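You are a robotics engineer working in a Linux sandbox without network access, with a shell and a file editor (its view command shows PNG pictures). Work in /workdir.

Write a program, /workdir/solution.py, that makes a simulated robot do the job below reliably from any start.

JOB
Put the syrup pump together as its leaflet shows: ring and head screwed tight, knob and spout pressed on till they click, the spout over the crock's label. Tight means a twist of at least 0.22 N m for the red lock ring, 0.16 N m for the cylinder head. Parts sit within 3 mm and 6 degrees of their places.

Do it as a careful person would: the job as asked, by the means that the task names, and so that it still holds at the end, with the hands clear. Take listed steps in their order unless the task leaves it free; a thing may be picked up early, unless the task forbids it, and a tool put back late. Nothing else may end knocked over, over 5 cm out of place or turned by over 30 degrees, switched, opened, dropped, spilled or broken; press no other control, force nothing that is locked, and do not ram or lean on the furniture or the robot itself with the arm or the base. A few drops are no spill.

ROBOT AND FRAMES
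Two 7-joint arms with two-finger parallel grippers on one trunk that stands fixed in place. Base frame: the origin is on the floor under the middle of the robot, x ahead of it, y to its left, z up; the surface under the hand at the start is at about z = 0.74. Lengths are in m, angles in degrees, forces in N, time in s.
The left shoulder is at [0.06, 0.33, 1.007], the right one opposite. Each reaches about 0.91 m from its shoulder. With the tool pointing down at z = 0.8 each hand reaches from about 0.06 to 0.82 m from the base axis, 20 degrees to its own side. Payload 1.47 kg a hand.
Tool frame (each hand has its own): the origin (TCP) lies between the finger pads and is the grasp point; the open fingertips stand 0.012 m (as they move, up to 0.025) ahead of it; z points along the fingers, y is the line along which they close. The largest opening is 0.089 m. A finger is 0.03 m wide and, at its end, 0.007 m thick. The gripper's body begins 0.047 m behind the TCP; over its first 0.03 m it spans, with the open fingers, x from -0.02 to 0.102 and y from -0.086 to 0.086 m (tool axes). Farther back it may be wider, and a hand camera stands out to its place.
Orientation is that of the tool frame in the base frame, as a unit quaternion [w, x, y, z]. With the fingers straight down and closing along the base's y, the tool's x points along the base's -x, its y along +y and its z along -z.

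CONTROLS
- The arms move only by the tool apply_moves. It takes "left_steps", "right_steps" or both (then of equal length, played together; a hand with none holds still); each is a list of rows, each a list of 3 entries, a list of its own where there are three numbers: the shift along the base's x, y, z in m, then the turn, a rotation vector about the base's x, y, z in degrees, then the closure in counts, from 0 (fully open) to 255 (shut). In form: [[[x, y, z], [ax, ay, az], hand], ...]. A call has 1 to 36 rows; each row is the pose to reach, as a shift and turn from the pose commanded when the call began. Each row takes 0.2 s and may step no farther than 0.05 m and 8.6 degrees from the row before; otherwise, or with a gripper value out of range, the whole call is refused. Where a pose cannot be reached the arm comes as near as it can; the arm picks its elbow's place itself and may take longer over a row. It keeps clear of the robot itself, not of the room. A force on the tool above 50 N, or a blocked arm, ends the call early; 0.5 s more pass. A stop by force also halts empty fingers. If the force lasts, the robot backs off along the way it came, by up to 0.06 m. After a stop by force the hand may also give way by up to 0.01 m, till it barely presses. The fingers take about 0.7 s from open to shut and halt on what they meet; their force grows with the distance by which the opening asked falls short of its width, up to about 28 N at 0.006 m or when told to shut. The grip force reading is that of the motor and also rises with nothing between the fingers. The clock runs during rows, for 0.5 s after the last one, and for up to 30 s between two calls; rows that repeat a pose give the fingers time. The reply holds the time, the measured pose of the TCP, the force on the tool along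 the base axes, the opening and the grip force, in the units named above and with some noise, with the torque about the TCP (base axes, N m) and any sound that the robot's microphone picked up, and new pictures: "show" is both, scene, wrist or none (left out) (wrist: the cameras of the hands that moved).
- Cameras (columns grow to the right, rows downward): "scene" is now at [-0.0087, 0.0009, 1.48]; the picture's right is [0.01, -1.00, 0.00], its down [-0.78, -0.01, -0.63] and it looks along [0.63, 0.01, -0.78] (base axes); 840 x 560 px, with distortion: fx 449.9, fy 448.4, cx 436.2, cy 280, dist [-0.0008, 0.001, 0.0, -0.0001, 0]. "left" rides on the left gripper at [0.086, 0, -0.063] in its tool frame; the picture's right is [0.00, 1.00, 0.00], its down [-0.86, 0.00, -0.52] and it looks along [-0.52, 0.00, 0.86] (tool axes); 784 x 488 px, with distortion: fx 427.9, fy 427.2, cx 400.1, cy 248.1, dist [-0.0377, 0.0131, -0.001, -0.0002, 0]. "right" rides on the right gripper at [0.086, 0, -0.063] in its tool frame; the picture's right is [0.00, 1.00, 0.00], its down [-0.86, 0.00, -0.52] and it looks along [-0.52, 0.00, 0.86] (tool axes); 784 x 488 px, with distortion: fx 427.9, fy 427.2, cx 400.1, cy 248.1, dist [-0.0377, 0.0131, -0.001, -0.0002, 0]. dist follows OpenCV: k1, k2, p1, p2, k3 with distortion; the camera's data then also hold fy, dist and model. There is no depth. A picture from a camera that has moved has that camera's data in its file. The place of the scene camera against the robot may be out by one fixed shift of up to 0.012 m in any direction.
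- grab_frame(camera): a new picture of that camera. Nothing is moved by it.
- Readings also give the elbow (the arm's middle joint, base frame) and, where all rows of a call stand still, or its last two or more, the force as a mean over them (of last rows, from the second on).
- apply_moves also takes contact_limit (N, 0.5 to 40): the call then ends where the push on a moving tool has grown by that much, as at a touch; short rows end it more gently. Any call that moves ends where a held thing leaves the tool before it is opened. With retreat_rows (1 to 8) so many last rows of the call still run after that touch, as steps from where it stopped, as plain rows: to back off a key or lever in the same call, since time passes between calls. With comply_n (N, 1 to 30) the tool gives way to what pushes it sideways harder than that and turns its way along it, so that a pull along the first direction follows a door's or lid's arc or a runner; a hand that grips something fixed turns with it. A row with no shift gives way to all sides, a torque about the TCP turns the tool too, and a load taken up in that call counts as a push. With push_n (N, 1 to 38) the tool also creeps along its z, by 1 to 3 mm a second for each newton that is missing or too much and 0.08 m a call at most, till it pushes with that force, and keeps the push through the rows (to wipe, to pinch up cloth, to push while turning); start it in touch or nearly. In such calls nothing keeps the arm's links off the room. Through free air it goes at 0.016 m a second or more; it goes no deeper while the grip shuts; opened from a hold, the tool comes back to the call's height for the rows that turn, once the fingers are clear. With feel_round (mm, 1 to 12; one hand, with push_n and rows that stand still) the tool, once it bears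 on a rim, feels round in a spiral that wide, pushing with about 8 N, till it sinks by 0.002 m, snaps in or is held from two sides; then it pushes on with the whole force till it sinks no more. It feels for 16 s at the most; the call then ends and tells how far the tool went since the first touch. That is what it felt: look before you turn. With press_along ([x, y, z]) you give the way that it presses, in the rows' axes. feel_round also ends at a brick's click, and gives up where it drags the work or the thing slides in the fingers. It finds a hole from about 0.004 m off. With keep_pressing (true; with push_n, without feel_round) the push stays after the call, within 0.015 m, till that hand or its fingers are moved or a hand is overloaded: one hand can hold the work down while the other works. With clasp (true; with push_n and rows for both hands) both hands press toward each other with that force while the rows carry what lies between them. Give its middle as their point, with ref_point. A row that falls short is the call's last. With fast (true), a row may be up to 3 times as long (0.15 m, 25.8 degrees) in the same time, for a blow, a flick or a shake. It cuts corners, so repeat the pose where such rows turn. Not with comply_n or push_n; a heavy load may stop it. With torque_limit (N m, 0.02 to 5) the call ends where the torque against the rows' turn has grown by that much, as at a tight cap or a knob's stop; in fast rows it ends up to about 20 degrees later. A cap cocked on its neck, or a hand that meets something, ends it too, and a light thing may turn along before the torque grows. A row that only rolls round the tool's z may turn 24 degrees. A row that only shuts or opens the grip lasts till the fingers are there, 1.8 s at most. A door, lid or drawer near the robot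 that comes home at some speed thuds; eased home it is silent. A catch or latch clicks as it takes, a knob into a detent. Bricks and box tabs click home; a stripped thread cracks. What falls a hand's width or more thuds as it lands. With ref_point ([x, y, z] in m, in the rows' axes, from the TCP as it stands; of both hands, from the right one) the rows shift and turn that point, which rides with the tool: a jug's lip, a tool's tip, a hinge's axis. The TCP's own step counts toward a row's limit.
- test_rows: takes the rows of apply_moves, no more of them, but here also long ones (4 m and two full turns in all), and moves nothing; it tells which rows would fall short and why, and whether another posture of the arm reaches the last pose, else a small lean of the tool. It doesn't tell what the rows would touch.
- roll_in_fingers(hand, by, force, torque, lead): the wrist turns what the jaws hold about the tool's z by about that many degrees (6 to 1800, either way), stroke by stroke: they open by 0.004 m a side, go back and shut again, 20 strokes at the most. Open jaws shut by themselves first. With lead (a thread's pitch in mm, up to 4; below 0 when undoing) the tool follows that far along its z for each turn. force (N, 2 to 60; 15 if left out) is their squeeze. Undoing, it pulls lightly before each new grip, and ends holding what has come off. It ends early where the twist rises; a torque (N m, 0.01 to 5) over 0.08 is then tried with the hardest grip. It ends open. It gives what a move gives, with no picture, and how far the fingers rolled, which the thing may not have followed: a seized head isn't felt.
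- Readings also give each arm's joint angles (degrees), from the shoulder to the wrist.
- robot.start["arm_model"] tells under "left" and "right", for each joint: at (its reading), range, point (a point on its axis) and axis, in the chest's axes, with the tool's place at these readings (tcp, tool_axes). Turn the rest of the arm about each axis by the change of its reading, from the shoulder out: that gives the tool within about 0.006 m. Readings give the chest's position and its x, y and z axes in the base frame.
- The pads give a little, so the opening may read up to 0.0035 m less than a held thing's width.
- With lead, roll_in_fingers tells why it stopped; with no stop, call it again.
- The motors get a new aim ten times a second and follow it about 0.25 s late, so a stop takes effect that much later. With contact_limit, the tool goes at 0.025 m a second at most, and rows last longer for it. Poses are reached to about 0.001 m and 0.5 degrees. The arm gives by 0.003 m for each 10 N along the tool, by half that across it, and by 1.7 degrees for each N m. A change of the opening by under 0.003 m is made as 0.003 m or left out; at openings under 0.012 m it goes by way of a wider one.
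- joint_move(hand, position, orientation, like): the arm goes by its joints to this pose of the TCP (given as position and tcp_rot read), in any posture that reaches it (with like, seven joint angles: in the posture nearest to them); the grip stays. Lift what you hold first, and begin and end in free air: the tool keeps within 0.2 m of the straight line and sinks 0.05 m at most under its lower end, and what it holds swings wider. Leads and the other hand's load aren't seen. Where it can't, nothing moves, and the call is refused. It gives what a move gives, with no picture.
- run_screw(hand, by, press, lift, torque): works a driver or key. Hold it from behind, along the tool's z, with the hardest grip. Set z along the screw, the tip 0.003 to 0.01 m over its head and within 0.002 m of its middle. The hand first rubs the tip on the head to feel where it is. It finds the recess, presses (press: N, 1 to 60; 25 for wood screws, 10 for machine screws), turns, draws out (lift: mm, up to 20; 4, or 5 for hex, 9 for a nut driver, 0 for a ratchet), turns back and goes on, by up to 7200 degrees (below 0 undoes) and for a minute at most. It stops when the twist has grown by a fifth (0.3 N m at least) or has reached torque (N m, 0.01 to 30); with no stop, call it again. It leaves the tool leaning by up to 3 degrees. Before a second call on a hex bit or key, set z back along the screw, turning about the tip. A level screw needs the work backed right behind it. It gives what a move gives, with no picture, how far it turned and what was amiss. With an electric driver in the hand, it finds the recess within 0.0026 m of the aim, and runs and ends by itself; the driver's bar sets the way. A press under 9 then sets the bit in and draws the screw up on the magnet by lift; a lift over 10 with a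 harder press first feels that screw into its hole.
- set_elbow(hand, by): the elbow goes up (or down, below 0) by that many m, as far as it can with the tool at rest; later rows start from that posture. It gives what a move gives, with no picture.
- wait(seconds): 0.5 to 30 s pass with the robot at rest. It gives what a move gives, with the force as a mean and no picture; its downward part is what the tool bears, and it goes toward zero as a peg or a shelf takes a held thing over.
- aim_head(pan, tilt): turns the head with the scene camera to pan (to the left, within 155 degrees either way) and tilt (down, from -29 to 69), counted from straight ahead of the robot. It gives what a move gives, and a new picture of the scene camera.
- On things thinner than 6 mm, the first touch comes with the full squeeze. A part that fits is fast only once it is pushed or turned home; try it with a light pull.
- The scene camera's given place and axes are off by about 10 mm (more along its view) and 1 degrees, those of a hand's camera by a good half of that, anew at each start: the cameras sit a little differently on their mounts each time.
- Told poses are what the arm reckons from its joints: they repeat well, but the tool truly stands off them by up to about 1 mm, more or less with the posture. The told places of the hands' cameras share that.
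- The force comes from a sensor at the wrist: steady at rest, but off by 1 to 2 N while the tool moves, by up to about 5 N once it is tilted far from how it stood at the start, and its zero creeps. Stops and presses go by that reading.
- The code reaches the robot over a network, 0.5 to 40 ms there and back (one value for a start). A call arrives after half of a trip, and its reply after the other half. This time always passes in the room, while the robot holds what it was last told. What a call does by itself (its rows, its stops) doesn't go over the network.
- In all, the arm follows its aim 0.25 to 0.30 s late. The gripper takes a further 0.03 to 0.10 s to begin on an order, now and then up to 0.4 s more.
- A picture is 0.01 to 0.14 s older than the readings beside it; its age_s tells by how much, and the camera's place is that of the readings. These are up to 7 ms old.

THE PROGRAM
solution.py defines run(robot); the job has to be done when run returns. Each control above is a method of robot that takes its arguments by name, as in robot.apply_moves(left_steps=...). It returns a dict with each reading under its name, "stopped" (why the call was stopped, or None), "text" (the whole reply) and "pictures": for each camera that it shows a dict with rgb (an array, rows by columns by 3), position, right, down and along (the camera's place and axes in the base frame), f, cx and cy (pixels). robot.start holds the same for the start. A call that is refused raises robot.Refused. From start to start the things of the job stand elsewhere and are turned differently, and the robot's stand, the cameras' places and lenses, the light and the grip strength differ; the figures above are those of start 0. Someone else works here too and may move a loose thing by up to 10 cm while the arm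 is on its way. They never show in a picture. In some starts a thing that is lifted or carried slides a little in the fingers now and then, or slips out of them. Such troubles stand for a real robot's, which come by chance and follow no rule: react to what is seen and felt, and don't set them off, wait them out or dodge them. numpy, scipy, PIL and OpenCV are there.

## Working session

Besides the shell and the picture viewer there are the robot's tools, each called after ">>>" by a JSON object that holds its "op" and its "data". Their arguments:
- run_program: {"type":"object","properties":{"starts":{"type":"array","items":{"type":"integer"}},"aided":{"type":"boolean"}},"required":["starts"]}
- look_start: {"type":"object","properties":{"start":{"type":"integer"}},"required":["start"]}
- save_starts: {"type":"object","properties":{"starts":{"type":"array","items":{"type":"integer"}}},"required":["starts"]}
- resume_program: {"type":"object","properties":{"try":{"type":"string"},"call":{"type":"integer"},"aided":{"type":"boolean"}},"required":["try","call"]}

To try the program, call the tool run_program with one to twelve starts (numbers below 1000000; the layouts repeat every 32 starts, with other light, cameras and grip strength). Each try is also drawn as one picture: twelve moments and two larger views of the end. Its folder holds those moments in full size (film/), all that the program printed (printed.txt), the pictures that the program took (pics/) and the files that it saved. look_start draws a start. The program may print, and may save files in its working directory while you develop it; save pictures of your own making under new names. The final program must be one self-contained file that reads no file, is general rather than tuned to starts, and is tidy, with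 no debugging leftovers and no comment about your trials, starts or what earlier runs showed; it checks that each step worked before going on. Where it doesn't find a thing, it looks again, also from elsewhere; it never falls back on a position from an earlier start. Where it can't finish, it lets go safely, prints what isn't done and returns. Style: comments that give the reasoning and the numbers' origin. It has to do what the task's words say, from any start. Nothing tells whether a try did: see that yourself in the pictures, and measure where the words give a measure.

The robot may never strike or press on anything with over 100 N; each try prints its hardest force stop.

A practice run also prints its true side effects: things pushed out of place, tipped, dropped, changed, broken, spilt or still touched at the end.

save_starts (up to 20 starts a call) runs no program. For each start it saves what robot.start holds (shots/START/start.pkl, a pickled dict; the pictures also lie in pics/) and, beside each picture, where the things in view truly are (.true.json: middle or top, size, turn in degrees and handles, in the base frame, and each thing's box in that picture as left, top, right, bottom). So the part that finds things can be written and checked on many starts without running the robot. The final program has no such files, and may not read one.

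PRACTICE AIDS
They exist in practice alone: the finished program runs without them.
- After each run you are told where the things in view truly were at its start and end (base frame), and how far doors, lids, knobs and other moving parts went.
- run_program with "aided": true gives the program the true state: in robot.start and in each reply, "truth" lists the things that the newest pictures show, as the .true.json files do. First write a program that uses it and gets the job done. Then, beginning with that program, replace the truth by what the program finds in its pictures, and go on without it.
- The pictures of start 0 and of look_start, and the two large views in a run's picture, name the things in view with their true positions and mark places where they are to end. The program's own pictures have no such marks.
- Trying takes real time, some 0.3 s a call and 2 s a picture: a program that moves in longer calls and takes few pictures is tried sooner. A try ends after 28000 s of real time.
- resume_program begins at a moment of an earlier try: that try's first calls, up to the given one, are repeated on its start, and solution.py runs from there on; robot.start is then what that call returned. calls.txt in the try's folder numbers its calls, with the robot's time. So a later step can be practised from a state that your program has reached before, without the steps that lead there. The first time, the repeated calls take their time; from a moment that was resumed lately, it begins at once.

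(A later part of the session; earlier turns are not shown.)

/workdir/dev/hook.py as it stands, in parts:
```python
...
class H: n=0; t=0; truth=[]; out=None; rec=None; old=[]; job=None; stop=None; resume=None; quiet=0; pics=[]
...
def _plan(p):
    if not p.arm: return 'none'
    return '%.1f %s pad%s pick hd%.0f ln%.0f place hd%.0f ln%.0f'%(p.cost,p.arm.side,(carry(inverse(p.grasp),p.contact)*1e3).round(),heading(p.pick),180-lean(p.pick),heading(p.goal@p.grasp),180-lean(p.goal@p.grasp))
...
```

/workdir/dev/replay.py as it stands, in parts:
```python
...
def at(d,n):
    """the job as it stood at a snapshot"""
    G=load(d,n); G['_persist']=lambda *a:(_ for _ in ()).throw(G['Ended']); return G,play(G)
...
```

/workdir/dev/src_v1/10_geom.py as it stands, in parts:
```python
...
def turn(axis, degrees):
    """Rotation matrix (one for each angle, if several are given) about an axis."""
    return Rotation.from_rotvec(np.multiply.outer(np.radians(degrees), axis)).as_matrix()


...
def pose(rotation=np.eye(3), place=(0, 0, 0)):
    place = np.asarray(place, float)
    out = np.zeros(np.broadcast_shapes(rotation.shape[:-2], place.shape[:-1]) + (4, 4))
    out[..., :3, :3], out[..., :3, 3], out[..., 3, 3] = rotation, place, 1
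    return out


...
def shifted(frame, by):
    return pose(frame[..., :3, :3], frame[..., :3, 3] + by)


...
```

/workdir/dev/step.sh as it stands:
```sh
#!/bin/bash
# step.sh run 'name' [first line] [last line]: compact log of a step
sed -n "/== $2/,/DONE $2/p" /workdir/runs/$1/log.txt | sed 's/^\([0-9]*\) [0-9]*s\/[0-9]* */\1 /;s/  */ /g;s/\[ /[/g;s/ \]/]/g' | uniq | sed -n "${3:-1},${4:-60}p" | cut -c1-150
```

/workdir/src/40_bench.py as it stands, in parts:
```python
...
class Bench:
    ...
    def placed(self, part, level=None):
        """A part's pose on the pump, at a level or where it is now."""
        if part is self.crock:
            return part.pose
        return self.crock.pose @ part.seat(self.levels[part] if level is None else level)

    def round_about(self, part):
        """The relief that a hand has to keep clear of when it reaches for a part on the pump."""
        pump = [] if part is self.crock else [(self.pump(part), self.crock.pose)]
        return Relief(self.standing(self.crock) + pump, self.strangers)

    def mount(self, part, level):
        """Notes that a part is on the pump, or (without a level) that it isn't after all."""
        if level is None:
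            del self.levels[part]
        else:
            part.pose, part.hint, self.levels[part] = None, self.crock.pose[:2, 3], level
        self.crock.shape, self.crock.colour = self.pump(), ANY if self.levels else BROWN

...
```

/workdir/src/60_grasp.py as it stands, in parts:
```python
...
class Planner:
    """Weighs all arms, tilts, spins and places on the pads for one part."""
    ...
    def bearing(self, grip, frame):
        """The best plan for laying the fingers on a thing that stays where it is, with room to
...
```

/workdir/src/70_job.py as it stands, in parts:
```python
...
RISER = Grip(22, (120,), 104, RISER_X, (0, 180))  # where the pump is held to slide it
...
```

View /workdir/runs/029_start28/film.png

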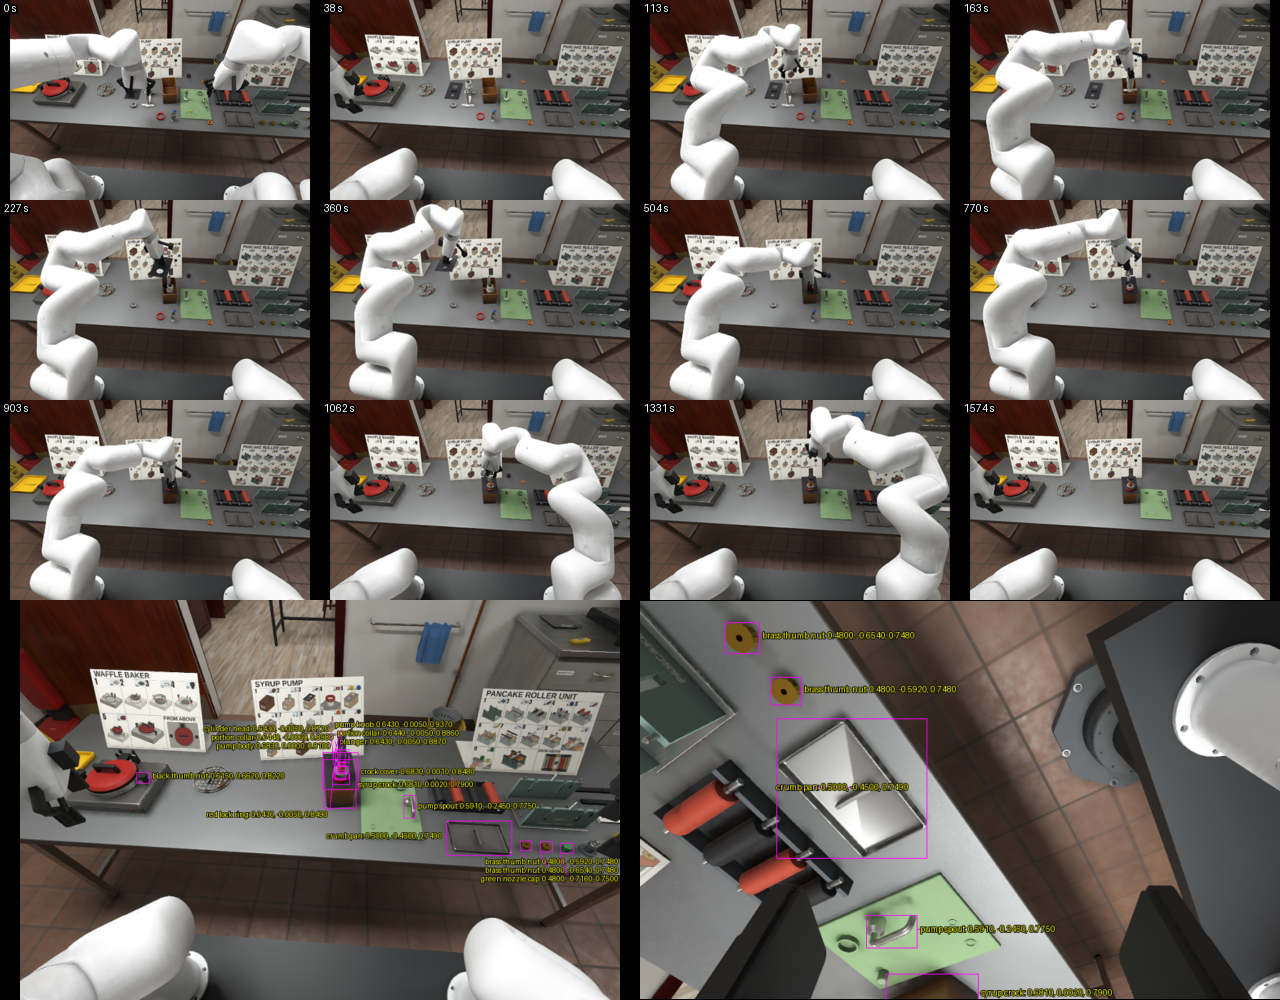

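```bash
cd /workdir && cat src/40_bench.py; cat dev/room.py dev/replay.py; ls runs/029_start28/
```

```text
# ---------------------------------------------------------------------------------------------
# What is known of the bench and of the things on it
# ---------------------------------------------------------------------------------------------

TALLEST = TABLE + 0.28  # nothing on the bench stands higher than the leaflet
# Matches: what only the right thing gives, what others seldom give, and the least that it gives.
SURE, LIKELY, FAINT = 0.38, 0.29, 0.2


class Trouble(Exception):
    """Something didn't work; the step may be tried again."""


def cheapest(options, costs):
    if np.isinf(costs).all():
        raise Trouble('the arm finds no room there')
    return options[np.unravel_index(np.argmin(costs), costs.shape)]


@dataclass
class Grip:
    """Where the pads take a part, in mm in its frame."""

    width: float
    heights: tuple  # of the contact on the gripped axis, the best first
    floor: float  # the fingers must not reach lower than this
    x: float = 0  # where that axis stands
    spins: tuple = tuple(range(0, 360, 15))  # of the hand about it; at 90 it closes along x


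@dataclass(eq=False)
class Part:
    """A thing on the bench. Its heights on the pump are in mm above the pump body's foot."""

    name: str
    shape: Shape
    colour: tuple
    grip: Grip = None
    x: float = CYLINDER_X  # where its axis stands on the pump body
    entry: float = MOUTH  # height of its foot where it first has to fit
    loose: float = 0  # ... where it rests before it is fastened, or is let go to drop in
    home: float = 0  # ... in the end
    torque: float = None  # N m that it has to be screwed tight with
    push: Grip = None  # how the fingers bear on it, if it is a push fit
    rubs: float = 0  # N that it may take to slide it in
    clicks: bool = False
    rests: tuple = (0,)  # leans in which it rests on a flat top
    leans: tuple = ()  # further ones, against something
    round: bool = True
    two_ended: bool = False  # either end may go down
    sketch: Shape = None  # what is searched for, if not its shape
    pose: np.ndarray = None  # while it lies on the bench
    hint: tuple = (0.55, 0)  # where it is looked for first if it gets lost

    @cached_property
    def attitudes(self):
        return attitudes(self.shape, self.rests + self.leans, self.round)

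    @property
    def middle(self):
        return carry(self.pose, self.shape.middle)

    @property
    def drops(self):
        """Whether its place lies deeper in a tube than the fingers can follow."""
        return self.loose - self.home > 10

    def seat(self, height):
        """Its pose in the crock's frame, at a height."""
        return pose(place=np.array([self.x, 0, CROCK_FLOOR + height]) * MM)

    def flipped(self, frame, axis):
        return turned(frame, turn(axis, 180), carry(frame, self.shape.middle))

    def with_lean(self, frame, degrees):
        """A pose tipped about the part's middle until it has a given lean."""
        axis = unit(np.cross(Z, frame[:3, 2]) + 1e-9 * X)
        return turned(frame, turn(axis, degrees - lean(frame)), carry(frame, self.shape.middle))

    def tidied(self, frame):
        """The same pose, with a round part's y axis level and a two-ended one's foot down."""
        if self.two_ended and lean(frame) > 90:
            frame = self.flipped(frame, frame[:3, 0])
        if self.round:
            up = frame[:3, 2]
            level = unit(np.cross(Z, up) + 1e-6 * Y)
            frame = pose(np.c_[np.cross(level, up), level, up], frame[:3, 3])
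        return frame

    def measure(self, guess, views, reach):
        """The part's pose near a guess, and how well it matches the views in edges and colour.

        A lean is hard to see exactly, so one in which the part rests is taken if it fits as well.
        """
        tilt = 6 if len(self.rests + self.leans) > 1 else 0.02
        frame, match = fit(self.shape, guess, views, (tilt, tilt, 5, *[reach / 2] * 3), reach)
        rest = min(np.abs(self.rests), key=lambda degrees: abs(degrees - lean(frame)))
        if tilt > 1 and abs(rest - lean(frame)) < 8:
            resting = self.with_lean(frame, rest)
            resting = fit(self.shape, resting, views, (0.02, 0.02, 2, 2, 2, 2), 2)
            if resting[1] > 0.88 * match:
                frame, match = resting
        if self.sketch:  # a thin wire's edges are about a fifth less clear than a solid part's
            match = np.sqrt(match * fit(self.sketch, frame, views, [1] * 6, 1)[1]) / 0.8
        return self.tidied(frame), match * self.evidence(frame, views)

    def evidence(self, frame, views, others=()):
        """Less than 1 where the part lacks its colour, or isn't shown in full by two views."""
        skin = carry(frame, self.shape.skin[::len(self.shape.skin) // 200 + 1])
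        shown = np.minimum(sum(view.sees(skin) for view in views) / len(views[:2]), 1).mean()
        hits = np.concatenate([
            view.at(view.coloured(self.colour), view.project(skin))[
                view.sees(skin, [(self.shape, frame), *others])] for view in views])
        return min(1, 0.2 + 1.6 * hits.sum() / (len(hits) + 1)) * min(1, 1.3 * shown)


def masked(views, things, margin):
    """Copies of views in which some (shape, pose) are blanked out."""
    copies = [copy(view) for view in views]
    for view in copies:
        view.open = view.open.copy()
        for shape, frame in things:
            for solid in shape.solids:
                view.blind(carry(frame, solid.hull), margin)
    return copies


class Relief:
    """The heights of everything on the bench, to keep a hand clear of it."""

    LOW, CELL, SIZE = np.array([0, -0.8]), 2 * MM, (560, 800)
    MARGINS = np.array([1, 4, 8, 16]) * MM
    COSTS = np.array([np.inf, 5, 1.5, 0.4, 0])  # by how many of the margins are kept

    def __init__(self, things, strangers=np.zeros(SIZE, np.float32), on_top=None):
        """Things are (shape, pose). Under the one on top, e.g. on a peg, nothing is in the way."""
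        heights = np.full(self.SIZE, TABLE, np.float32)
        for shape, frame in things:
            points = carry(frame, shape.skin)
            np.maximum.at(heights.reshape(-1), self.cells(points), points[:, 2].astype(np.float32))
        self.heights = cv2.morphologyEx(heights, cv2.MORPH_CLOSE, np.ones((3, 3), np.uint8))
        if on_top:
            covered = Relief([on_top]).heights > TABLE + MM
            self.heights[covered] = np.minimum(self.heights[covered], TABLE + BOARD_TOP * MM)
        self.widened = [cv2.dilate(self.heights, disc(m / self.CELL + 0.5)) for m in self.MARGINS]
        self.strangers = strangers

    def cells(self, points):
        index = ((points[..., :2] - self.LOW) / self.CELL + 0.5).astype(int)
        return np.ravel_multi_index(np.moveaxis(index, -1, 0), self.SIZE, mode='clip')

    def under(self, points):
        return self.heights.take(self.cells(points))

    def crowding(self, points):
        """A cost for each set of points: 0 in free air, more the nearer it is to something, and
        infinite at a touch. Its lowest points, the fingertips, may pass closely over a top.
        """
        cells, z = self.cells(points), points[..., 2]
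        over_lowest = (z - z.min(-1, keepdims=True)) / 2
        kept = sum(np.all(z - heights.take(cells) > np.minimum(margin, over_lowest) + MM, -1)
                   for heights, margin in zip(self.widened, self.MARGINS))
        return self.COSTS[kept] + 10 * np.sqrt(np.mean(z < self.strangers.take(cells), -1))

    def room(self, points):
        """How far bare table reaches all round these points."""
        bare = (self.heights < TABLE + MM) & (self.strangers == 0)
        return ndimage.distance_transform_edt(bare).take(self.cells(points)) * self.CELL

    def free_spot(self, radius):
        """The place nearest to the robot with bare table all round it."""
        places = np.argwhere(np.ones(self.SIZE)) * self.CELL + self.LOW
        best = np.argmax(np.minimum(self.room(places), radius) - 0.05 * norm(places - [0.45, 0]))
        return np.r_[places[best], TABLE]


def strange_heights(views, things):
    """How high things that aren't the pump's may stand, in Relief's cells; 0 on bare table.

    In a view, bare table is what can be reached from round the known things without crossing an
    edge. Anything may stand on a place up to the level at which a view sees bare table, or a
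    known thing, right through it.
    """
    known = np.uint8(Relief(things).heights[::2, ::2] > TABLE + MM)
    points = np.argwhere(np.ones(known.shape)) * 2 * Relief.CELL + Relief.LOW
    points = np.c_[points, np.full(len(points), TABLE)]
    beside = points[(cv2.dilate(known, disc(5)) > known).ravel()]
    open_air = []
    for view, rest in zip(views, masked(views, things, 6)):
        plain = np.uint8(norm(np.hypot(*view.gradient)) < 2.5 * view.grain + 3)
        plain = cv2.erode(cv2.medianBlur(plain, 3), disc(2))
        _, patches = cv2.connectedComponents(plain & rest.open)
        votes = np.bincount(view.at(patches, view.project(beside)), minlength=patches.max() + 1)
        bare = np.uint8((votes >= 25)[patches] & (patches > 0) | (rest.open < view.open))
        open_air.append(cv2.erode(cv2.dilate(bare, disc(7)), disc(3)) & view.open)
    heights, rising = np.zeros(len(points), np.float32), np.arange(len(points))
    for z in np.arange(4 * MM, TALLEST - TABLE, 8 * MM):
        rising = rising[~np.any([view.at(image, view.project(points[rising] + z * Z))
                                 for view, image in zip(views, open_air)], 0)]
        heights[rising] = TABLE + z + 4 * MM
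    heights = heights.reshape(known.shape)
    # Up to the table's edge there is only air; that and the rim are no place to put things.
    heights[:np.argmax(np.mean(heights == 0, 1) > 0.15) + 2] = TABLE
    return np.kron(heights, np.ones((2, 2), np.float32))


class Bench:
    """The pump's parts in the order of the leaflet, and where everything was last seen."""

    def __init__(self):
        self.crock = Part('crock', CROCK, BROWN, round=False)
        self.board = Part('drying board', BOARD, GREEN, round=False)
        self.parts = [
            Part('pump body', BODY, GREY, Grip(38, (114,), 98, CYLINDER_X), x=0, entry=94,
                 round=False),
            Part('cover', COVER, GREY, Grip(8, (11,), 4, FIN_X, (90, 270)), x=0, loose=94, home=94,
                 round=False),
            Part('lock ring', RING, RED, Grip(55, (7,), 2), loose=103, home=97, torque=0.22,
                 leans=(15,), two_ended=True),
            Part('small ball', SMALL_BALL, YELLOW, Grip(13, (6.35,), 1.8), RISER_X, entry=129.5,
                 loose=129.5, home=106.6),
            Part('large ball', LARGE_BALL, BLUE, Grip(19, (9.5,), 3), loose=MOUTH, home=15.5),
            Part('spring', SPRING, GREY, Grip(28, (57,), 44), loose=88, home=24, rests=(0, 90),
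                 leans=(15, 30, 45, 60, 75), two_ended=True, sketch=WIRE),
            Part('plunger', PLUNGER, GREY, Grip(12, (62, 74, 86), 42), loose=94, home=94,
                 push=Grip(0, (99.5,), 95), rubs=9, leans=tuple(range(11, 100, 11))),
            Part('cylinder head', HEAD, GREY, Grip(50, (11,), 6.5), entry=ROD_TOP - 14, loose=123,
                 home=117, torque=0.16, leans=(15,)),
            *[Part('collar', COLLAR, ORANGE, Grip(26, (7,), 2), entry=ROD_TOP, loose=height,
                   home=height, rests=(0, 90), leans=(30,), two_ended=True)
              for height in (134, 146)],
            Part('knob', KNOB, BLACK, Grip(40, (17,), -6), entry=ROD_TOP, loose=178.5, home=177,
                 push=Grip(0, (31.5,), 27), rubs=7, clicks=True, rests=(0, 53, 90, 180)),
            Part('spout', SPOUT, GREY, Grip(30, (11,), -8, spins=(0, 90, 180, 270)), RISER_X,
                 loose=114, home=111, push=Grip(12, (40,), 30, spins=(0, 180)), clicks=True,
                 rests=(108, -108), leans=(0,), round=False)]
        self.body, self.cover, self.plunger, self.spout = (self.parts[i] for i in (0, 1, 6, 11))
        self.things = [self.crock, self.board] + self.parts
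        self.levels = {}  # the parts that are on the pump, with the heights of their feet
        self.strangers = np.zeros(Relief.SIZE, np.float32)
        self.label = -X  # the way that the crock's label faces

    def standing(self, *without):
        """Shape and pose of everything whose place is known."""
        return [(thing.shape, thing.pose) for thing in self.things
                if thing.pose is not None and thing not in without]

    def relief(self, *without):
        return Relief(self.standing(*without), self.strangers)

    def pump(self, *without):
        """The shape of the crock with what is on it."""
        return Shape(*CROCK.solids, *[Placed(solid, part.seat(level)[:3, 3])
                                      for part, level in self.levels.items() if part not in without
                                      for solid in part.shape.solids])

    def placed(self, part, level=None):
        """A part's pose on the pump, at a level or where it is now."""
        if part is self.crock:
            return part.pose
        return self.crock.pose @ part.seat(self.levels[part] if level is None else level)

    def round_about(self, part):
        """The relief that a hand has to keep clear of when it reaches for a part on the pump."""
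        pump = [] if part is self.crock else [(self.pump(part), self.crock.pose)]
        return Relief(self.standing(self.crock) + pump, self.strangers)

    def mount(self, part, level):
        """Notes that a part is on the pump, or (without a level) that it isn't after all."""
        if level is None:
            del self.levels[part]
        else:
            part.pose, part.hint, self.levels[part] = None, self.crock.pose[:2, 3], level
        self.crock.shape, self.crock.colour = self.pump(), ANY if self.levels else BROWN

    def put(self, thing, frame):
        """Notes where a thing lies. Heights are seen less well than places, so a thing that is
        seen near the table or the board's top is taken to lie on it.
        """
        if thing is self.crock:  # its ends differ only by the label, which stays on its side
            frame = frame if frame[:3, 0] @ self.label > 0 else frame @ pose(turn(Z, 180))
            self.label = frame[:3, 0]
        gaps = carry(frame, thing.shape.skin)[:, 2].min() - TABLE - np.array([0, BOARD_TOP * MM])
        gap = min(gaps, key=abs)
        thing.pose = shifted(frame, -gap * Z) if gap < 4 * MM else frame
        thing.hint = thing.middle[:2]

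    def find(self, thing, groups, low, high):
        """The best (pose, match) for a thing between two corners, away from all known things.

        The two arms reckon their places a little differently, so each one's views are a group.
        """
        known = self.standing(thing, self.board, self.cover)
        ground = Relief([(top.shape, top.pose) for top in (self.board, self.cover)
                         if top is not thing and top.pose is not None])
        # Foreign things that are wider than any small part are rich in chance matches.
        clutter = cv2.morphologyEx(np.uint8(self.strangers > TABLE + MM), cv2.MORPH_OPEN,
                                   disc(32 * MM / Relief.CELL))

        def odds(places):
            return 1 - 0.3 * clutter.take(ground.cells(places))

        guesses = [(*guess, views) for views in (masked(group, known, 3) for group in groups)
                   for guess in search(thing, views, ground.under, odds, low, high)]
        guesses = sorted(guesses, key=lambda guess: -guess[0])[:12]
        # The votes tell a place better than an attitude: more of these are tried at the best ones.
        trials = [(poses[0], views) for _, poses, views in guesses]
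        trials += [(guess, views) for _, poses, views in guesses[:2 * (len(thing.rests) > 1)]
                   for guess in poses[1:25]]
        found = [(None, 0)]
        for guess, views in trials:
            middle = carry(guess, thing.shape.middle)
            views = sorted(views, key=lambda view: norm(view.eye - middle) - view.sees(middle))[:3]
            # What isn't round looks much the same when it is turned end for end.
            for end in [guess] if thing.round else [guess, thing.flipped(guess, Z)]:
                frame, match = thing.measure(end, views, 7)
                found.append((frame, match * odds(middle)))
            if len(found) > 4 and max(match for _, match in found) > SURE:
                break
        return max(found, key=lambda one: one[1])

    def find_all(self, groups):
        """Finds the large things first; the table round them tells where the others can be."""
        for things in (self.things[:4], self.things[4:]):
            for thing in things:
                frame, match = self.find(thing, groups, (0.2, -0.5), (0.95, 0.58))
                if match > LIKELY:
                    self.put(thing, frame)
                elif match:
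                    thing.hint = frame[:2, 3]
            self.strangers = strange_heights(sum(groups, []), self.standing())


"""room.py run snap ...: make_room and make_plan offline for the next part"""
import sys,glob,io,time; sys.path.insert(0,'/workdir/dev')
import replay
for r,n in zip(sys.argv[1::2],sys.argv[2::2]):
    G,j=replay.at(r,int(n)); globals().update(G); H.out=io.StringIO(); t=time.time()
    b=j.bench; p=next(p for p in b.parts if p not in b.levels)
    if p.pose is None: b.mount(p,p.home); p=b.spout
    print(r,p.name,_plan(j.way_onto(p,b.crock.pose)))
    def rf(*a):
        best=sys._getframe(1).f_locals['best']; print('  room',(best-b.crock.pose)[:2,3],swing(b.crock.pose,best)[2].round()); b.crock.pose=best; raise Ended
    j.reach_for=rf
    try: j.make_room(p)
    except Ended: pass
    try: print('  ',j.make_plan(p),_plan(j.plan),'%.0fs'%(time.time()-t))
    except Trouble as e: print(e)
"""replay.py NNN_startS [call of a snapshot] [own]: re-runs a recorded try offline with the present src"""
import sys,glob,pickle,os
def load(d,n=0,own=False):
    d='/workdir/runs/'+d; G={'__name__':'__main__'}
    for f in ([d+'/solution.py'] if own else sorted(glob.glob('/workdir/src/*.py'))+['/workdir/dev/hook.py']): exec(compile(open(f).read(),f,'exec'),G)
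    H=G['H']; H.old=G['_records'](d); H.out=sys.stdout; H.stop=None
    if n: H.state=pickle.load(open(d+'/snap%d.pkl'%n,'rb'))
    return G
def play(G):
    class R:
        class Refused(Exception): pass
        def __getattr__(s,k): raise G['Ended']
    G['H'].rob=G['Rob'](R())
    try: G['_run'](G['H'].rob)
    except G['Ended']: pass
    return G['H'].job
def at(d,n):
    """the job as it stood at a snapshot"""
    G=load(d,n); G['_persist']=lambda *a:(_ for _ in ()).throw(G['Ended']); return G,play(G)
if __name__=='__main__': play(load(sys.argv[1],int(sys.argv[2]) if len(sys.argv)>2 else 0,len(sys.argv)>3))
calls.txt
film
film.png
log.txt
pics
printed.txt
rec.pkl
snap113.pkl
snap241.pkl
snap345.pkl
snap380.pkl
snap417.pkl
snap455.pkl
snap497.pkl
snap50.pkl
snap53.pkl
snap615.pkl
snap658.pkl
snap701.pkl
snap765.pkl
snap841.pkl
snap843.pkl
solution.py
```

```bash
cd /workdir && export OMP_NUM_THREADS=1 OPENBLAS_NUM_THREADS=1; dev/step.sh 029_start28 cover 1 70; cat > /tmp/h.py <<'E'
import sys,io; sys.path.insert(0,'/workdir/dev')
import replay
G,j=replay.at('029_start28',765); globals().update(G); H.out=io.StringIO()
b=j.bench
for thing,grip in [(b.body,RISER),(b.parts[2],b.parts[2].grip),(b.parts[7],b.parts[7].grip),(b.parts[10],b.parts[10].grip)]:
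    print(thing.name,_plan(Planner(j.arms,b.round_about(thing),[]).bearing(grip,b.placed(thing))))
now=b.crock.pose
b.mount(b.spout,114)
for dx in (0,-.04,-.08,-.13,-.2):
  for yaw in (0,30,-30):
    b.crock.pose=shifted(now,[dx,0,0])@pose(turn(Z,yaw))
    print(dx,yaw,_plan(Planner(j.arms,b.round_about(b.spout),[]).bearing(b.spout.push,b.placed(b.spout))))
E
python /tmp/h.py
```

```text
113 == cover
113 plan 9.0 left pad[-5. 0. 21.] pick hd88 ln22 place hd-82 ln22
119 measure cover m0.59 [0.71 0.269 0.748] hd178.4 ln0.0 err[-0.1 1.1 -0.2] true hd178 ln0
119 plan 9.0 left pad[-5. 0. 21.] pick hd88 ln22 place hd-82 ln22
125 fit still_there m0.74 [0.3 -0.2 0.1] [-0.2 -0.3 0.4]
126 touches take False [0.2 -0.1 -0.1] [0.4 -0.2 0.3]
128 taken w 0.008 28.1
136 fit check_hold m0.15 [-0. -0. 0.] [-0. -0. -0.]
136 fit check_hold m0.62 [0. 0.1 -0.] [-0.6 -0. -1.2]
136 hold [0.685 0.054 0.949] hd-11.2 ln7.5 err[0.6 0.1 0.9] true hd-11 ln8
136 measure crock m0.24 [0.681 0.001 0.788] hd8.2 ln0.0 err[2.4 -1.7 -2.2] true hd8 ln0
136 find crock m0.14 [0.682 -0.003 0.792] hd1.6 ln0.0 err[2.8 -6. 1.8] true hd8 ln0
136 fit opening_for m0.42 [0. -0. 0.1] [0. 0.4 1.2]
138 touches aim False [-0.4 -0.4 -0.1] [-0.2 0.2 -0.8]
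140 fit check_hold m0.50 [-0. -0. 0.] [0. -0. -0.]
140 fit check_hold m0.55 [0.4 0.6 -0.2] [-0.3 -0.1 -0.9]
140 hold [0.682 0.002 0.893] hd8.8 ln0.3 err[0.6 -0.4 0.8] true hd8 ln1
140 fit still_there m0.00 [0. 0. 0.] [0. 0. 0.]
146 fit check_hold m0.42 [0. -0. 0.] [0. -0. 0.]
146 fit check_hold m0.62 [-0.4 -0.6 0.2] [0.3 0.1 0.9]
146 hold [0.662 0.024 0.957] hd66.0 ln21.2 err[0.5 -0.3 -0.2] true hd62 ln21
146 measure crock m0.23 [0.682 0.002 0.79] hd7.7 ln0.0 err[3. -0.6 0.1] true hd8 ln0
146 find crock m0.11 [0.679 -0.089 0.797] hd7.8 ln0.0 err[0.4 -92.1 7.4] true hd8 ln0
146 fit opening_for m0.43 [0. -0. 0.7] [-0.5 -0.7 1.3]
148 touches aim False [-0.3 -0.6 0.9] [-1. 0.3 -0.8]
150 fit check_hold m0.52 [-0. 0. 0.] [0. -0. -0.]
150 fit check_hold m0.56 [0.1 0.4 -0.3] [-0.5 -0.2 -0.3]
150 hold [0.682 0.001 0.893] hd8.7 ln0.6 err[0.8 0.4 0.9] true hd8 ln0
150 fit still_there m0.00 [0. 0. 0.] [0. 0. 0.]
156 fit check_hold m0.19 [0. 0. -0.1] [0.1 -0. 0.1]
156 fit check_hold m0.62 [0. -0.5 0.3] [-2. 0.2 6.9]
156 hold [0.661 0.024 0.951] hd65.5 ln21.5 err[0.9 -0.4 0.4] true hd62 ln22
156 measure crock m0.26 [0.682 0.002 0.789] hd8.3 ln0.0 err[2.8 -1.4 -1.2] true hd8 ln0
156 find crock m0.26 [0.682 0.002 0.789] hd8.3 ln0.0 err[2.8 -1.4 -1.4] true hd8 ln0
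156 fit opening_for m0.47 [-0. 0. -0.] [0. 0.2 1.2]
158 touches aim False [0.1 -0.7 -0.] [-0.8 0.2 -1.4]
160 fit check_hold m0.57 [0. 0. 0.] [-0. -0. 0.]
160 fit check_hold m0.57 [0.1 0.1 0.1] [-0. 0.1 -0.]
160 hold [0.682 0.001 0.893] hd8.6 ln0.1 err[0.3 -0.3 0.8] true hd9 ln0
160 fit still_there m0.00 [0. 0. 0.] [0. 0. 0.]
166 fit check_hold m0.61 [-0. -0. -0.] [0. -0. 0.]
166 fit check_hold m0.61 [-0. -0. -0.] [0. -0.1 0.]
166 hold [0.663 0.023 0.959] hd66.4 ln21.8 err[1.1 0.1 -0.2] true hd63 ln22
166 measure crock m0.23 [0.681 0.001 0.787] hd8.2 ln0.0 err[1.9 -1.8 -2.8] true hd8 ln0
166 find crock m0.11 [0.668 -0.092 0.791] hd7.8 ln0.0 err[-10.8 -94.9 0.7] true hd8 ln0
166 fit opening_for m0.41 [0. -0. 0.1] [0.4 0.5 1.2]
168 touches aim False [-0.5 -0.5 -0.] [-0.6 0.2 -0.8]
170 fit check_hold m0.57 [0. 0. 0.] [-0. -0. 0.]
170 hold [0.681 0.001 0.892] hd8.1 ln0.1 err[0.1 -0. 0.1] true hd8 ln0
170 fit still_there m0.00 [0. 0. 0.] [0. 0. 0.]
176 fit check_hold m0.45 [0. 0. 0.] [0. 0. 0.]
176 fit check_hold m0.45 [0.1 0. 0.] [0. 0.1 0.]
176 hold [0.662 0.023 0.959] hd66.1 ln21.7 err[1.1 0.5 3.8] true hd62 ln22
176 measure crock m0.22 [0.681 0.002 0.789] hd8.8 ln0.0 err[2. -1.4 -1.] true hd8 ln0
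176 find crock m0.11 [0.682 -0.007 0.792] hd-4.4 ln0.0 err[2.8 -10.2 2.1] true hd8 ln0
176 fit opening_for m0.42 [0. -0. -0.3] [0.5 0.1 1.3]
178 touches aim False [-0.1 -0.6 -0.7] [-1. 0.2 -0.5]
180 fit check_hold m0.34 [0. 0. -0.1] [0.1 0. 0.1]
180 fit check_hold m0.56 [1.1 -1.6 0.3] [-0.8 -0.1 3.1]
180 hold [0.682 0. 0.888] hd8.5 ln1.8 err[0.1 -0.5 0.5] true hd9 ln2
180 fit still_there m0.00 [0. 0. 0.] [0. 0. 0.]
180 TROUBLE cover the crock's place couldn't be made out @ assemble put_on aim
185 touches set_down True [0.3 -0.6 3.6] [0.4 -0.2 0.5]
198 find crock m0.39 [0.682 0.003 0.79] hd8.1 ln0.0 err[3. -0.1 -0.4] true hd8 ln0
198 == cover
198 plan 9.2 left pad[5. 0. 21.] pick hd-92 ln22 place hd98 ln22
204 measure cover m0.65 [0.711 0.269 0.747] hd178.7 ln0.0 err[0.6 0.8 -0.6] true hd179 ln0
204 plan 8.9 left pad[5. 0. 21.] pick hd-91 ln22 place hd98 ln22
208 fit still_there m0.64 [-0.2 -0.1 -0.1] [-0.4 -0.4 0.3]
210 touches take False [-0.9 0.8 -0.4] [-0.3 0.1 0.7]
pump body none
lock ring none
cylinder head 13.5 right pad[12. -0. 20.] pick hd-96 ln60 place hd-96 ln60
knob 1.3 right pad[ 0.  0. 12.] pick hd54 ln15 place hd54 ln15
0 0 2.4 right pad[-0.  0. 20.] pick hd9 ln22 place hd9 ln22
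0 30 2.2 right pad[-0.  0. 20.] pick hd39 ln22 place hd39 ln22
0 -30 2.9 left pad[-0.  0. 20.] pick hd-22 ln22 place hd-22 ln22
-0.04 0 1.7 right pad[-0.  0. 19.] pick hd9 ln15 place hd9 ln15
-0.04 30 1.5 right pad[-0.  0. 19.] pick hd39 ln15 place hd39 ln15
-0.04 -30 2.0 right pad[-0.  0. 19.] pick hd-21 ln15 place hd-21 ln15
-0.08 0 1.4 right pad[ 0. -0. 17.] pick hd9 ln7 place hd9 ln7
-0.08 30 1.4 right pad[ 0. -0. 17.] pick hd39 ln7 place hd39 ln7
-0.08 -30 1.3 right pad[ 0. -0. 17.] pick hd-21 ln7 place hd-21 ln7
-0.13 0 0.9 right pad[ 0.  0. 15.] pick hd9 ln0 place hd9 ln0
-0.13 30 0.9 right pad[ 0.  0. 15.] pick hd39 ln0 place hd39 ln0
-0.13 -30 1.0 right pad[ 0.  0. 15.] pick hd-21 ln0 place hd-21 ln0
-0.2 0 1.0 right pad[ 0.  0. 15.] pick hd9 ln0 place hd9 ln0
-0.2 30 0.9 right pad[ 0.  0. 15.] pick hd39 ln0 place hd39 ln0
-0.2 -30 1.0 right pad[ 0.  0. 15.] pick hd-21 ln0 place hd-21 ln0
```

```bash
cd /workdir && cat src/30_view.py; grep -n "\.grip\b\|heights" src/*.py | grep -v "arm.grip(\|self.grip(" | grep -v "40_bench.py:1[2-9]\|40_bench.py:20"
```

```text
# ---------------------------------------------------------------------------------------------
# Pictures, and fitting shapes to their edges
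# ---------------------------------------------------------------------------------------------

BEARINGS = 8  # directions into which edges are sorted


def told_camera(picture):
    axes = np.transpose([picture['right'], picture['down'], picture['along']])
    return pose(Rotation.from_matrix(axes).as_matrix(), picture['position'])


def sample(image, pixels):
    return cv2.remap(image, pixels.astype(np.float32), None, cv2.INTER_CUBIC)


def disc(radius):
    return cv2.getStructuringElement(cv2.MORPH_ELLIPSE, (2 * int(radius) + 1,) * 2)


class View:
    """A picture, freed of distortion, with the pose of its camera."""

    def __init__(self, picture, camera, tool=None, opening=None, grey=(1, 1, 1)):
        self.focal = np.array([picture['f'], picture['fy']])
        self.centre = np.array([picture['cx'], picture['cy']])
        lens = np.vstack([np.c_[np.diag(self.focal), self.centre], Z])
        self.rgb = cv2.undistort(picture['rgb'], lens, np.asarray(picture['dist'], float))
        self.camera, self.eye, self.tool, self.grey = camera, camera[:3, 3], tool, np.float32(grey)
        self.open = np.pad(np.ones(np.array(self.rgb.shape[:2]) - 10, np.uint8), 5)
        if tool is not None:
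            for box in finger_boxes(opening):
                self.blind(carry(tool, box_corners(box)), 3)

    def from_tool(self):
        """The same view in the frame of the tool, where a held thing stands still."""
        view = copy(self)
        view.camera = inverse(self.tool) @ self.camera
        view.eye = view.camera[:3, 3]
        return view

    def blind(self, points, margin):
        """Leaves out the part of the picture that these points span, and some pixels round it."""
        hull = cv2.convexHull(self.project(points).astype(np.int32))
        cv2.fillConvexPoly(self.open, hull, 0)
        cv2.polylines(self.open, [hull], True, 0, 2 * margin)

    def project(self, points):
        local = (points - self.eye) @ self.camera[:3, :3]
        return local[..., :2] / np.maximum(local[..., 2:], 0.01) * self.focal + self.centre

    def scale(self, points):
        """Pixels for each metre across the view, at these points."""
        return self.focal[0] / np.maximum((points - self.eye) @ self.camera[:3, 2], 0.01)

    def at(self, image, pixels):
        """The values of an image of this view at the nearest pixels."""
        index = np.clip(pixels + 0.5, 0, np.array(self.open.shape[::-1]) - 1).astype(int)
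        return image[index[..., 1], index[..., 0]]

    def sees(self, points, others=()):
        """Which points are in the picture, and hidden by none of the other (shape, pose)."""
        seen = self.at(self.open, self.project(points)) > 0
        for shape, frame in others:
            back = inverse(frame)
            seen[seen] = ~shape.hides(carry(back, points[seen]), carry(back, self.eye))
        return seen

    def across(self, points, directions):
        """The normals, in the picture, of edges that run in these directions."""
        along = self.project(points + directions * 1e-4) - self.project(points)
        return unit(along)[:, ::-1] * [1, -1]

    def outline(self, shape, frame, others=()):
        """The visible edges of a shape: points, normals in the picture and lengths in pixels."""
        rows = shape.edges(carry(inverse(frame), self.eye))
        rows = rows[self.sees(carry(frame, rows[:, :3]), others)]
        points, directions = carry(frame, rows[:, :3]), rows[:, 3:6] @ frame[:3, :3].T
        ends = self.project(points + directions * rows[:, 6:])
        return points, self.across(points, directions), norm(ends - self.project(points))

    def rates(self, points, normals, about):
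        """Pixels that edges move for a turn (degrees) about a point and for a shift (mm)."""
        slope = np.sum(normals * (self.project(points) - self.centre) / self.focal, 1)
        shift = np.c_[normals, -slope] @ self.camera[:3, :3].T * self.scale(points)[:, None]
        return np.c_[np.radians(np.cross(points - about, shift)), shift * MM]

    @cached_property
    def gradient(self):
        """Change per pixel of each colour, to the right and downward.

        The square root evens out the contrast between dark and bright parts of the picture.
        """
        image = np.sqrt(cv2.GaussianBlur(self.rgb.astype(np.float32), (0, 0), 0.7) + 8) * 23
        return [cv2.Scharr(image, -1, *order) / 32 for order in ((1, 0), (0, 1))]

    @cached_property
    def grain(self):
        """The gradient that noise alone gives; most of any picture is plain surface."""
        return np.quantile(norm(self.gradient[0][::4, ::4]), 0.4) + 0.2

    @cached_property
    def hsv(self):
        """Hue, saturation and brightness, with the camera's colour cast taken out."""
        even = cv2.GaussianBlur(self.rgb, (0, 0), 1) * (self.grey.min() / self.grey)
        return cv2.cvtColor(even.astype(np.uint8), cv2.COLOR_RGB2HSV)

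    def coloured(self, colour):
        """Which pixels have a colour."""
        (first, last), saturation, brightness = colour
        table = np.median(self.hsv[::8, ::8, 2])
        low, high = np.c_[[0, 180], np.multiply(saturation, 255), np.multiply(brightness, table)]
        hues = np.uint8((2 * np.arange(256) - first) % 360 <= last - first)
        return cv2.inRange(self.hsv, low, high) & cv2.LUT(self.hsv[..., 0], hues)

    @cached_property
    def bearings(self):
        """For each bearing of an edge, how clearly (0 to 100) one runs there; at half size."""
        right, down = self.gradient
        xx, xy, yy = (np.einsum('ijk,ijk->ij', a, b)
                      for a, b in ((right, right), (right, down), (down, down)))
        angles = np.linspace(0, np.pi, BEARINGS, endpoint=False, dtype=np.float32)
        across = np.sqrt([abs(xx * c * c + xy * 2 * c * s + yy * s * s)
                          for c, s in zip(np.cos(angles), np.sin(angles))])
        clear = np.maximum(across - 1.5 * np.roll(across, BEARINGS // 2, 0) - 1.5 * self.grain, 0)
        clear = (100 * clear / (clear + 3)).astype(np.uint8)
        return np.array([cv2.dilate(edges, disc(1))[::2, ::2] for edges in clear])

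    def crossings(self, points, normals, radius, signs=0):
        """The edges that each normal crosses within a radius, in half-pixel steps along it.

        Gives their exact offsets and how clear they are (0 to 1; 0 where there is none). With
        a sign, only an edge counts that gets brighter that way along the normal.
        """
        offsets = np.arange(-np.ceil(radius) - 0.5, np.ceil(radius) + 0.6, 0.5)
        pixels = self.project(points)[:, None] + offsets[:, None] * normals[:, None]
        right, down = (sample(part, pixels) for part in self.gradient)
        nx, ny = normals.T[..., None, None]
        across = right * nx + down * ny
        strength = norm(across)
        clear = np.maximum(strength - 1.5 * norm(right * ny - down * nx) - 1.5 * self.grain, 0)
        clear *= across.sum(-1) * np.reshape(signs, (-1, 1)) >= 0
        before, here, after = strength[:, :-2], strength[:, 1:-1], strength[:, 2:]
        peak = (here > before) & (here >= after)
        finer = (before - after) / np.minimum(before - 2 * here + after, -1e-6) / 4
        return offsets[1:-1] + finer * peak, (clear / (clear + 5))[:, 1:-1] * peak

    def edges_near(self, points, normals, radius, signs=0):
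        """Offset (pixels) and clearness of the likeliest edge along each normal."""
        offsets, clear = self.crossings(points, normals, radius, signs)
        best = np.arange(len(points)), np.argmax(clear * np.exp(-(offsets / radius) ** 2), 1)
        return offsets[best], clear[best]


def best_step(rates, weights, offsets, clear, stiffness, moved, starts):
    """The change of a pose that brings most of its edges onto crossings, and what it scores.

    Rims and chamfers give parallel edges on which a fit can stick, so it is run from many starts
    at once. They are spread so that they move the edges about as far as crossings are known.
    """
    count, width = clear.shape
    nearest = ndimage.distance_transform_edt(clear < 0.1, sampling=(width, 1),
                                             return_distances=False, return_indices=True)
    own = nearest[0] == np.arange(count)[:, None]
    offsets, clear = offsets[tuple(nearest)], clear[tuple(nearest)] * own
    squares = (rates[:, :, None] * rates[:, None]).reshape(count, -1)
    mean_square = (weights @ squares).reshape(6, 6) / weights.sum()
    spread = np.linalg.inv(np.diag(stiffness) + mean_square / (width / 12) ** 2)
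    steps = np.random.default_rng(0).normal(size=(starts, 6)) @ np.linalg.cholesky(spread).T
    steps[0] = 0
    for tolerance in np.geomspace(max(width / 12, 1), 0.8, 8):
        moves = steps @ rates.T
        at = np.arange(count), np.clip(2 * moves + width / 2, 0, width - 1).astype(int)
        misses = (offsets[at] - moves) ** 2 + tolerance ** 2
        fits = weights * clear[at] * tolerance ** 2 / misses
        scores = fits.sum(1) - (moved + steps) ** 2 @ stiffness
        square = ((fits / misses) @ squares).reshape(-1, 6, 6) + np.diag(stiffness)
        pull = (fits / misses * offsets[at]) @ rates - stiffness * moved
        steps = np.linalg.solve(square, pull[..., None])[..., 0]
    best = np.argmax(scores)
    return steps[best], fits[best].sum()


def fit(shape, guess, views, slack, reach=6, others=(), axes=np.eye(3), pivot=None):
    """Moves a shape until its edges lie on those of the views. Gives the pose and the match.

    slack is the expected error of the guess about (degrees) and along (mm) the given axes, at
    the pivot; reach is how far (mm) edges are looked for. The match is the share of the outline
    that lies on a clear edge.
    """
    frame, moved, match = guess, np.zeros(6), 0
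    stiffness = 1 / np.square(slack, dtype=float)
    for distance, starts in ((reach, 60), (reach / 2, 30), (0.7, 1)):
        about = carry(frame, shape.middle if pivot is None else pivot)
        outlines = [(view, *view.outline(shape, frame, others)) for view in views]
        outlines = [outline for outline in outlines if len(outline[1])]
        if not outlines:
            return guess, 0
        radius = np.clip(max(o[0].scale(about) for o in outlines) * distance * MM, 3, 40)
        # Errors along an edge go together: some 8 pixels of it count as one measurement.
        rows = [(view.rates(points, normals, about) @ np.kron(np.eye(2), axes), lengths / 8,
                 *view.crossings(points, normals, radius))
                for view, points, normals, lengths in outlines]
        rates, weights, offsets, clear = map(np.concatenate, zip(*rows))
        step, found = best_step(rates, weights, offsets, clear, stiffness, moved, starts)
        moved += step
        frame = shifted(turned(frame, turn(axes @ step[:3], 1), about), axes @ step[3:] * MM)
        match = found / (weights.sum() + 4)
    return frame, match


# The straight edges that outline a finger for its own camera, in mm from the middle of the
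# pad's end (x, y outward, z): two ends, and the side on which the background lies.
FINGER_EDGES = np.array([[[15.85, 7.0, -15.0], [15.85, 7.0, -5.0], [1, 1, 0]],
                         [[-14.75, 0.15, -21.0], [-14.75, 0.15, -6.0], [-1, -1, 0]],
                         [[-10.0, 0.2, -1.05], [10.0, 0.2, -1.05], [0, -1, 1]],
                         [[15.3, 2.2, -1.7], [15.3, 6.0, -1.7], [1, 0, 1]],
                         [[7.75, 14.0, -33.0], [7.75, 14.0, -20.0], [1, 1, 0]]]) * MM


def camera_in_tool(shots):
    """Where a hand's camera truly sits, from (picture, opening) of its own black fingers.

    Gives that pose and the share of the fingers' edges that were found where it puts them.
    """
    count = 12
    line = np.linspace(FINGER_EDGES[:, 0], FINGER_EDGES[:, 1], count, axis=1).reshape(-1, 3)
    directions = np.repeat(unit(FINGER_EDGES[:, 1] - FINGER_EDGES[:, 0]), count, 0)
    outside = np.repeat(FINGER_EDGES[:, 2], count, 0)

    def finger_edges(camera):
        for picture, opening in shots:
            view = View(picture, camera)
            for side in np.array([[1, 1, 1], [1, -1, 1]]):
                points = (line + [0, opening / 2, fingertip(opening)]) * side
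                normals = view.across(points, directions * side)
                away = view.project(points + outside * side) - view.project(points)
                yield view, points, normals * np.sign(np.sum(normals * away, 1))[:, None]

    # The camera may be 15 mm off: first try all shifts for dark inside and bright outside.
    shifts = np.mgrid[-18:18:25j, -18:18:25j, -18:18:25j].reshape(3, -1).T * MM
    contrast = 0
    for view, points, normals in finger_edges(CAMERA):
        light = np.log(cv2.GaussianBlur(view.rgb.max(2), (0, 0), 1.5) + 10.0)
        pixels = view.project(points[::2] - shifts[:, None])
        step = view.at(light, pixels + 5 * normals[::2]) - view.at(light, pixels - 5 * normals[::2])
        contrast = contrast + np.tanh(2 * step).sum(1)
    camera = shifted(CAMERA, shifts[np.argmax(contrast)])
    for radius in (7, 5, 4, 3, 2, 2):
        rows = [np.c_[view.rates(points, normals, camera[:3, 3]),
                      np.transpose(view.edges_near(points, normals, radius, 1))][view.sees(points)]
                for view, points, normals in finger_edges(camera)]
        rates, offsets, clear = np.split(np.vstack(rows), [6, 7], 1)
        weights = clear ** 2 / np.hypot(0.25 * radius, offsets)
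        step = -np.linalg.lstsq(rates * weights, offsets * weights, rcond=None)[0][:, 0]
        camera = shifted(turned(camera, turn(step[:3], 1), camera[:3, 3]), step[3:] * MM)
    return camera, np.mean((clear > 0.3) & (abs(offsets) < 0.7))


src/25_parts.py:42:MOUTH, ROD_TOP = 128.6, 189  # heights over the body's foot: of both tubes, of the seated plunger
src/35_search.py:84:    their heights and odds how much their votes count.
src/40_bench.py:25:    heights: tuple  # of the contact on the gripped axis, the best first
src/40_bench.py:33:    """A thing on the bench. Its heights on the pump are in mm above the pump body's foot."""
src/40_bench.py:239:        self.levels = {}  # the parts that are on the pump, with the heights of their feet
src/40_bench.py:331:            self.strangers = strange_heights(sum(groups, []), self.standing())
src/55_arm.py:216:                high = points[..., 2].min() > relief.heights.max()
src/60_grasp.py:61:        best, grip = Plan(ceiling), part.grip
src/60_grasp.py:71:        for tilt, frame, (rank, height), arm in product(self.TILTS, starts, enumerate(grip.heights),
src/60_grasp.py:99:        best, contact = Plan(), np.array([grip.x, 0, grip.heights[0]]) * MM
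src/70_job.py:74:        self.bench.strangers = strange_heights(sum(groups, []), self.bench.standing())
src/70_job.py:225:            contacts = np.array([[part.grip.x, 0, height] for height in part.grip.heights]) * MM
src/70_job.py:227:            inside = np.minimum(15 * MM - abs(x), fingertip(part.grip.width * MM) - z)
src/70_job.py:231:        arm.seize(part.grip.width)
src/70_job.py:424:        arm = self.reach_for(part, part.grip)
src/70_job.py:435:            arm.seize(part.grip.width)
```

```bash
cd /workdir && cat dev/sub.py; grep -h -B0 -E "touches put_on|^[0-9]+ [0-9s/]+ ==" runs/029_start*/log.txt runs/028_start{11,20}/log.txt | awk '/==/{n=$4" "$5} /touches/{print n,$5,$6,$7,$8,$9}' | sort | awk '{k=$1" "$2" "$3; gsub(/\[.*/,"",k); c[k]++} END{for(k in c) print k,c[k]}' | sort
```

```text
def sub(f,a,b):
    f='/workdir/src/'+f+'.py' if '/' not in f else f
    s=open(f).read(); assert s.count(a)==1,(f,a,s.count(a)); open(f,'w').write(s.replace(a,b))
def between(f,a,b,new):
    f='/workdir/src/'+f+'.py' if '/' not in f else f
    s=open(f).read(); assert s.count(a)==1,(f,a,s.count(a)); i=s.index(a); j=s.index(b,i+1) if b else len(s); open(f,'w').write(s[:i]+new+s[j:])
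collar True  14
cover True  7
cylinder head True 7
knob True  7
large ball False 7
lock ring True 7
plunger False  2
plunger True  5
pump body True 7
small ball False 7
spout False  6
spring False  7
spring True  1
```

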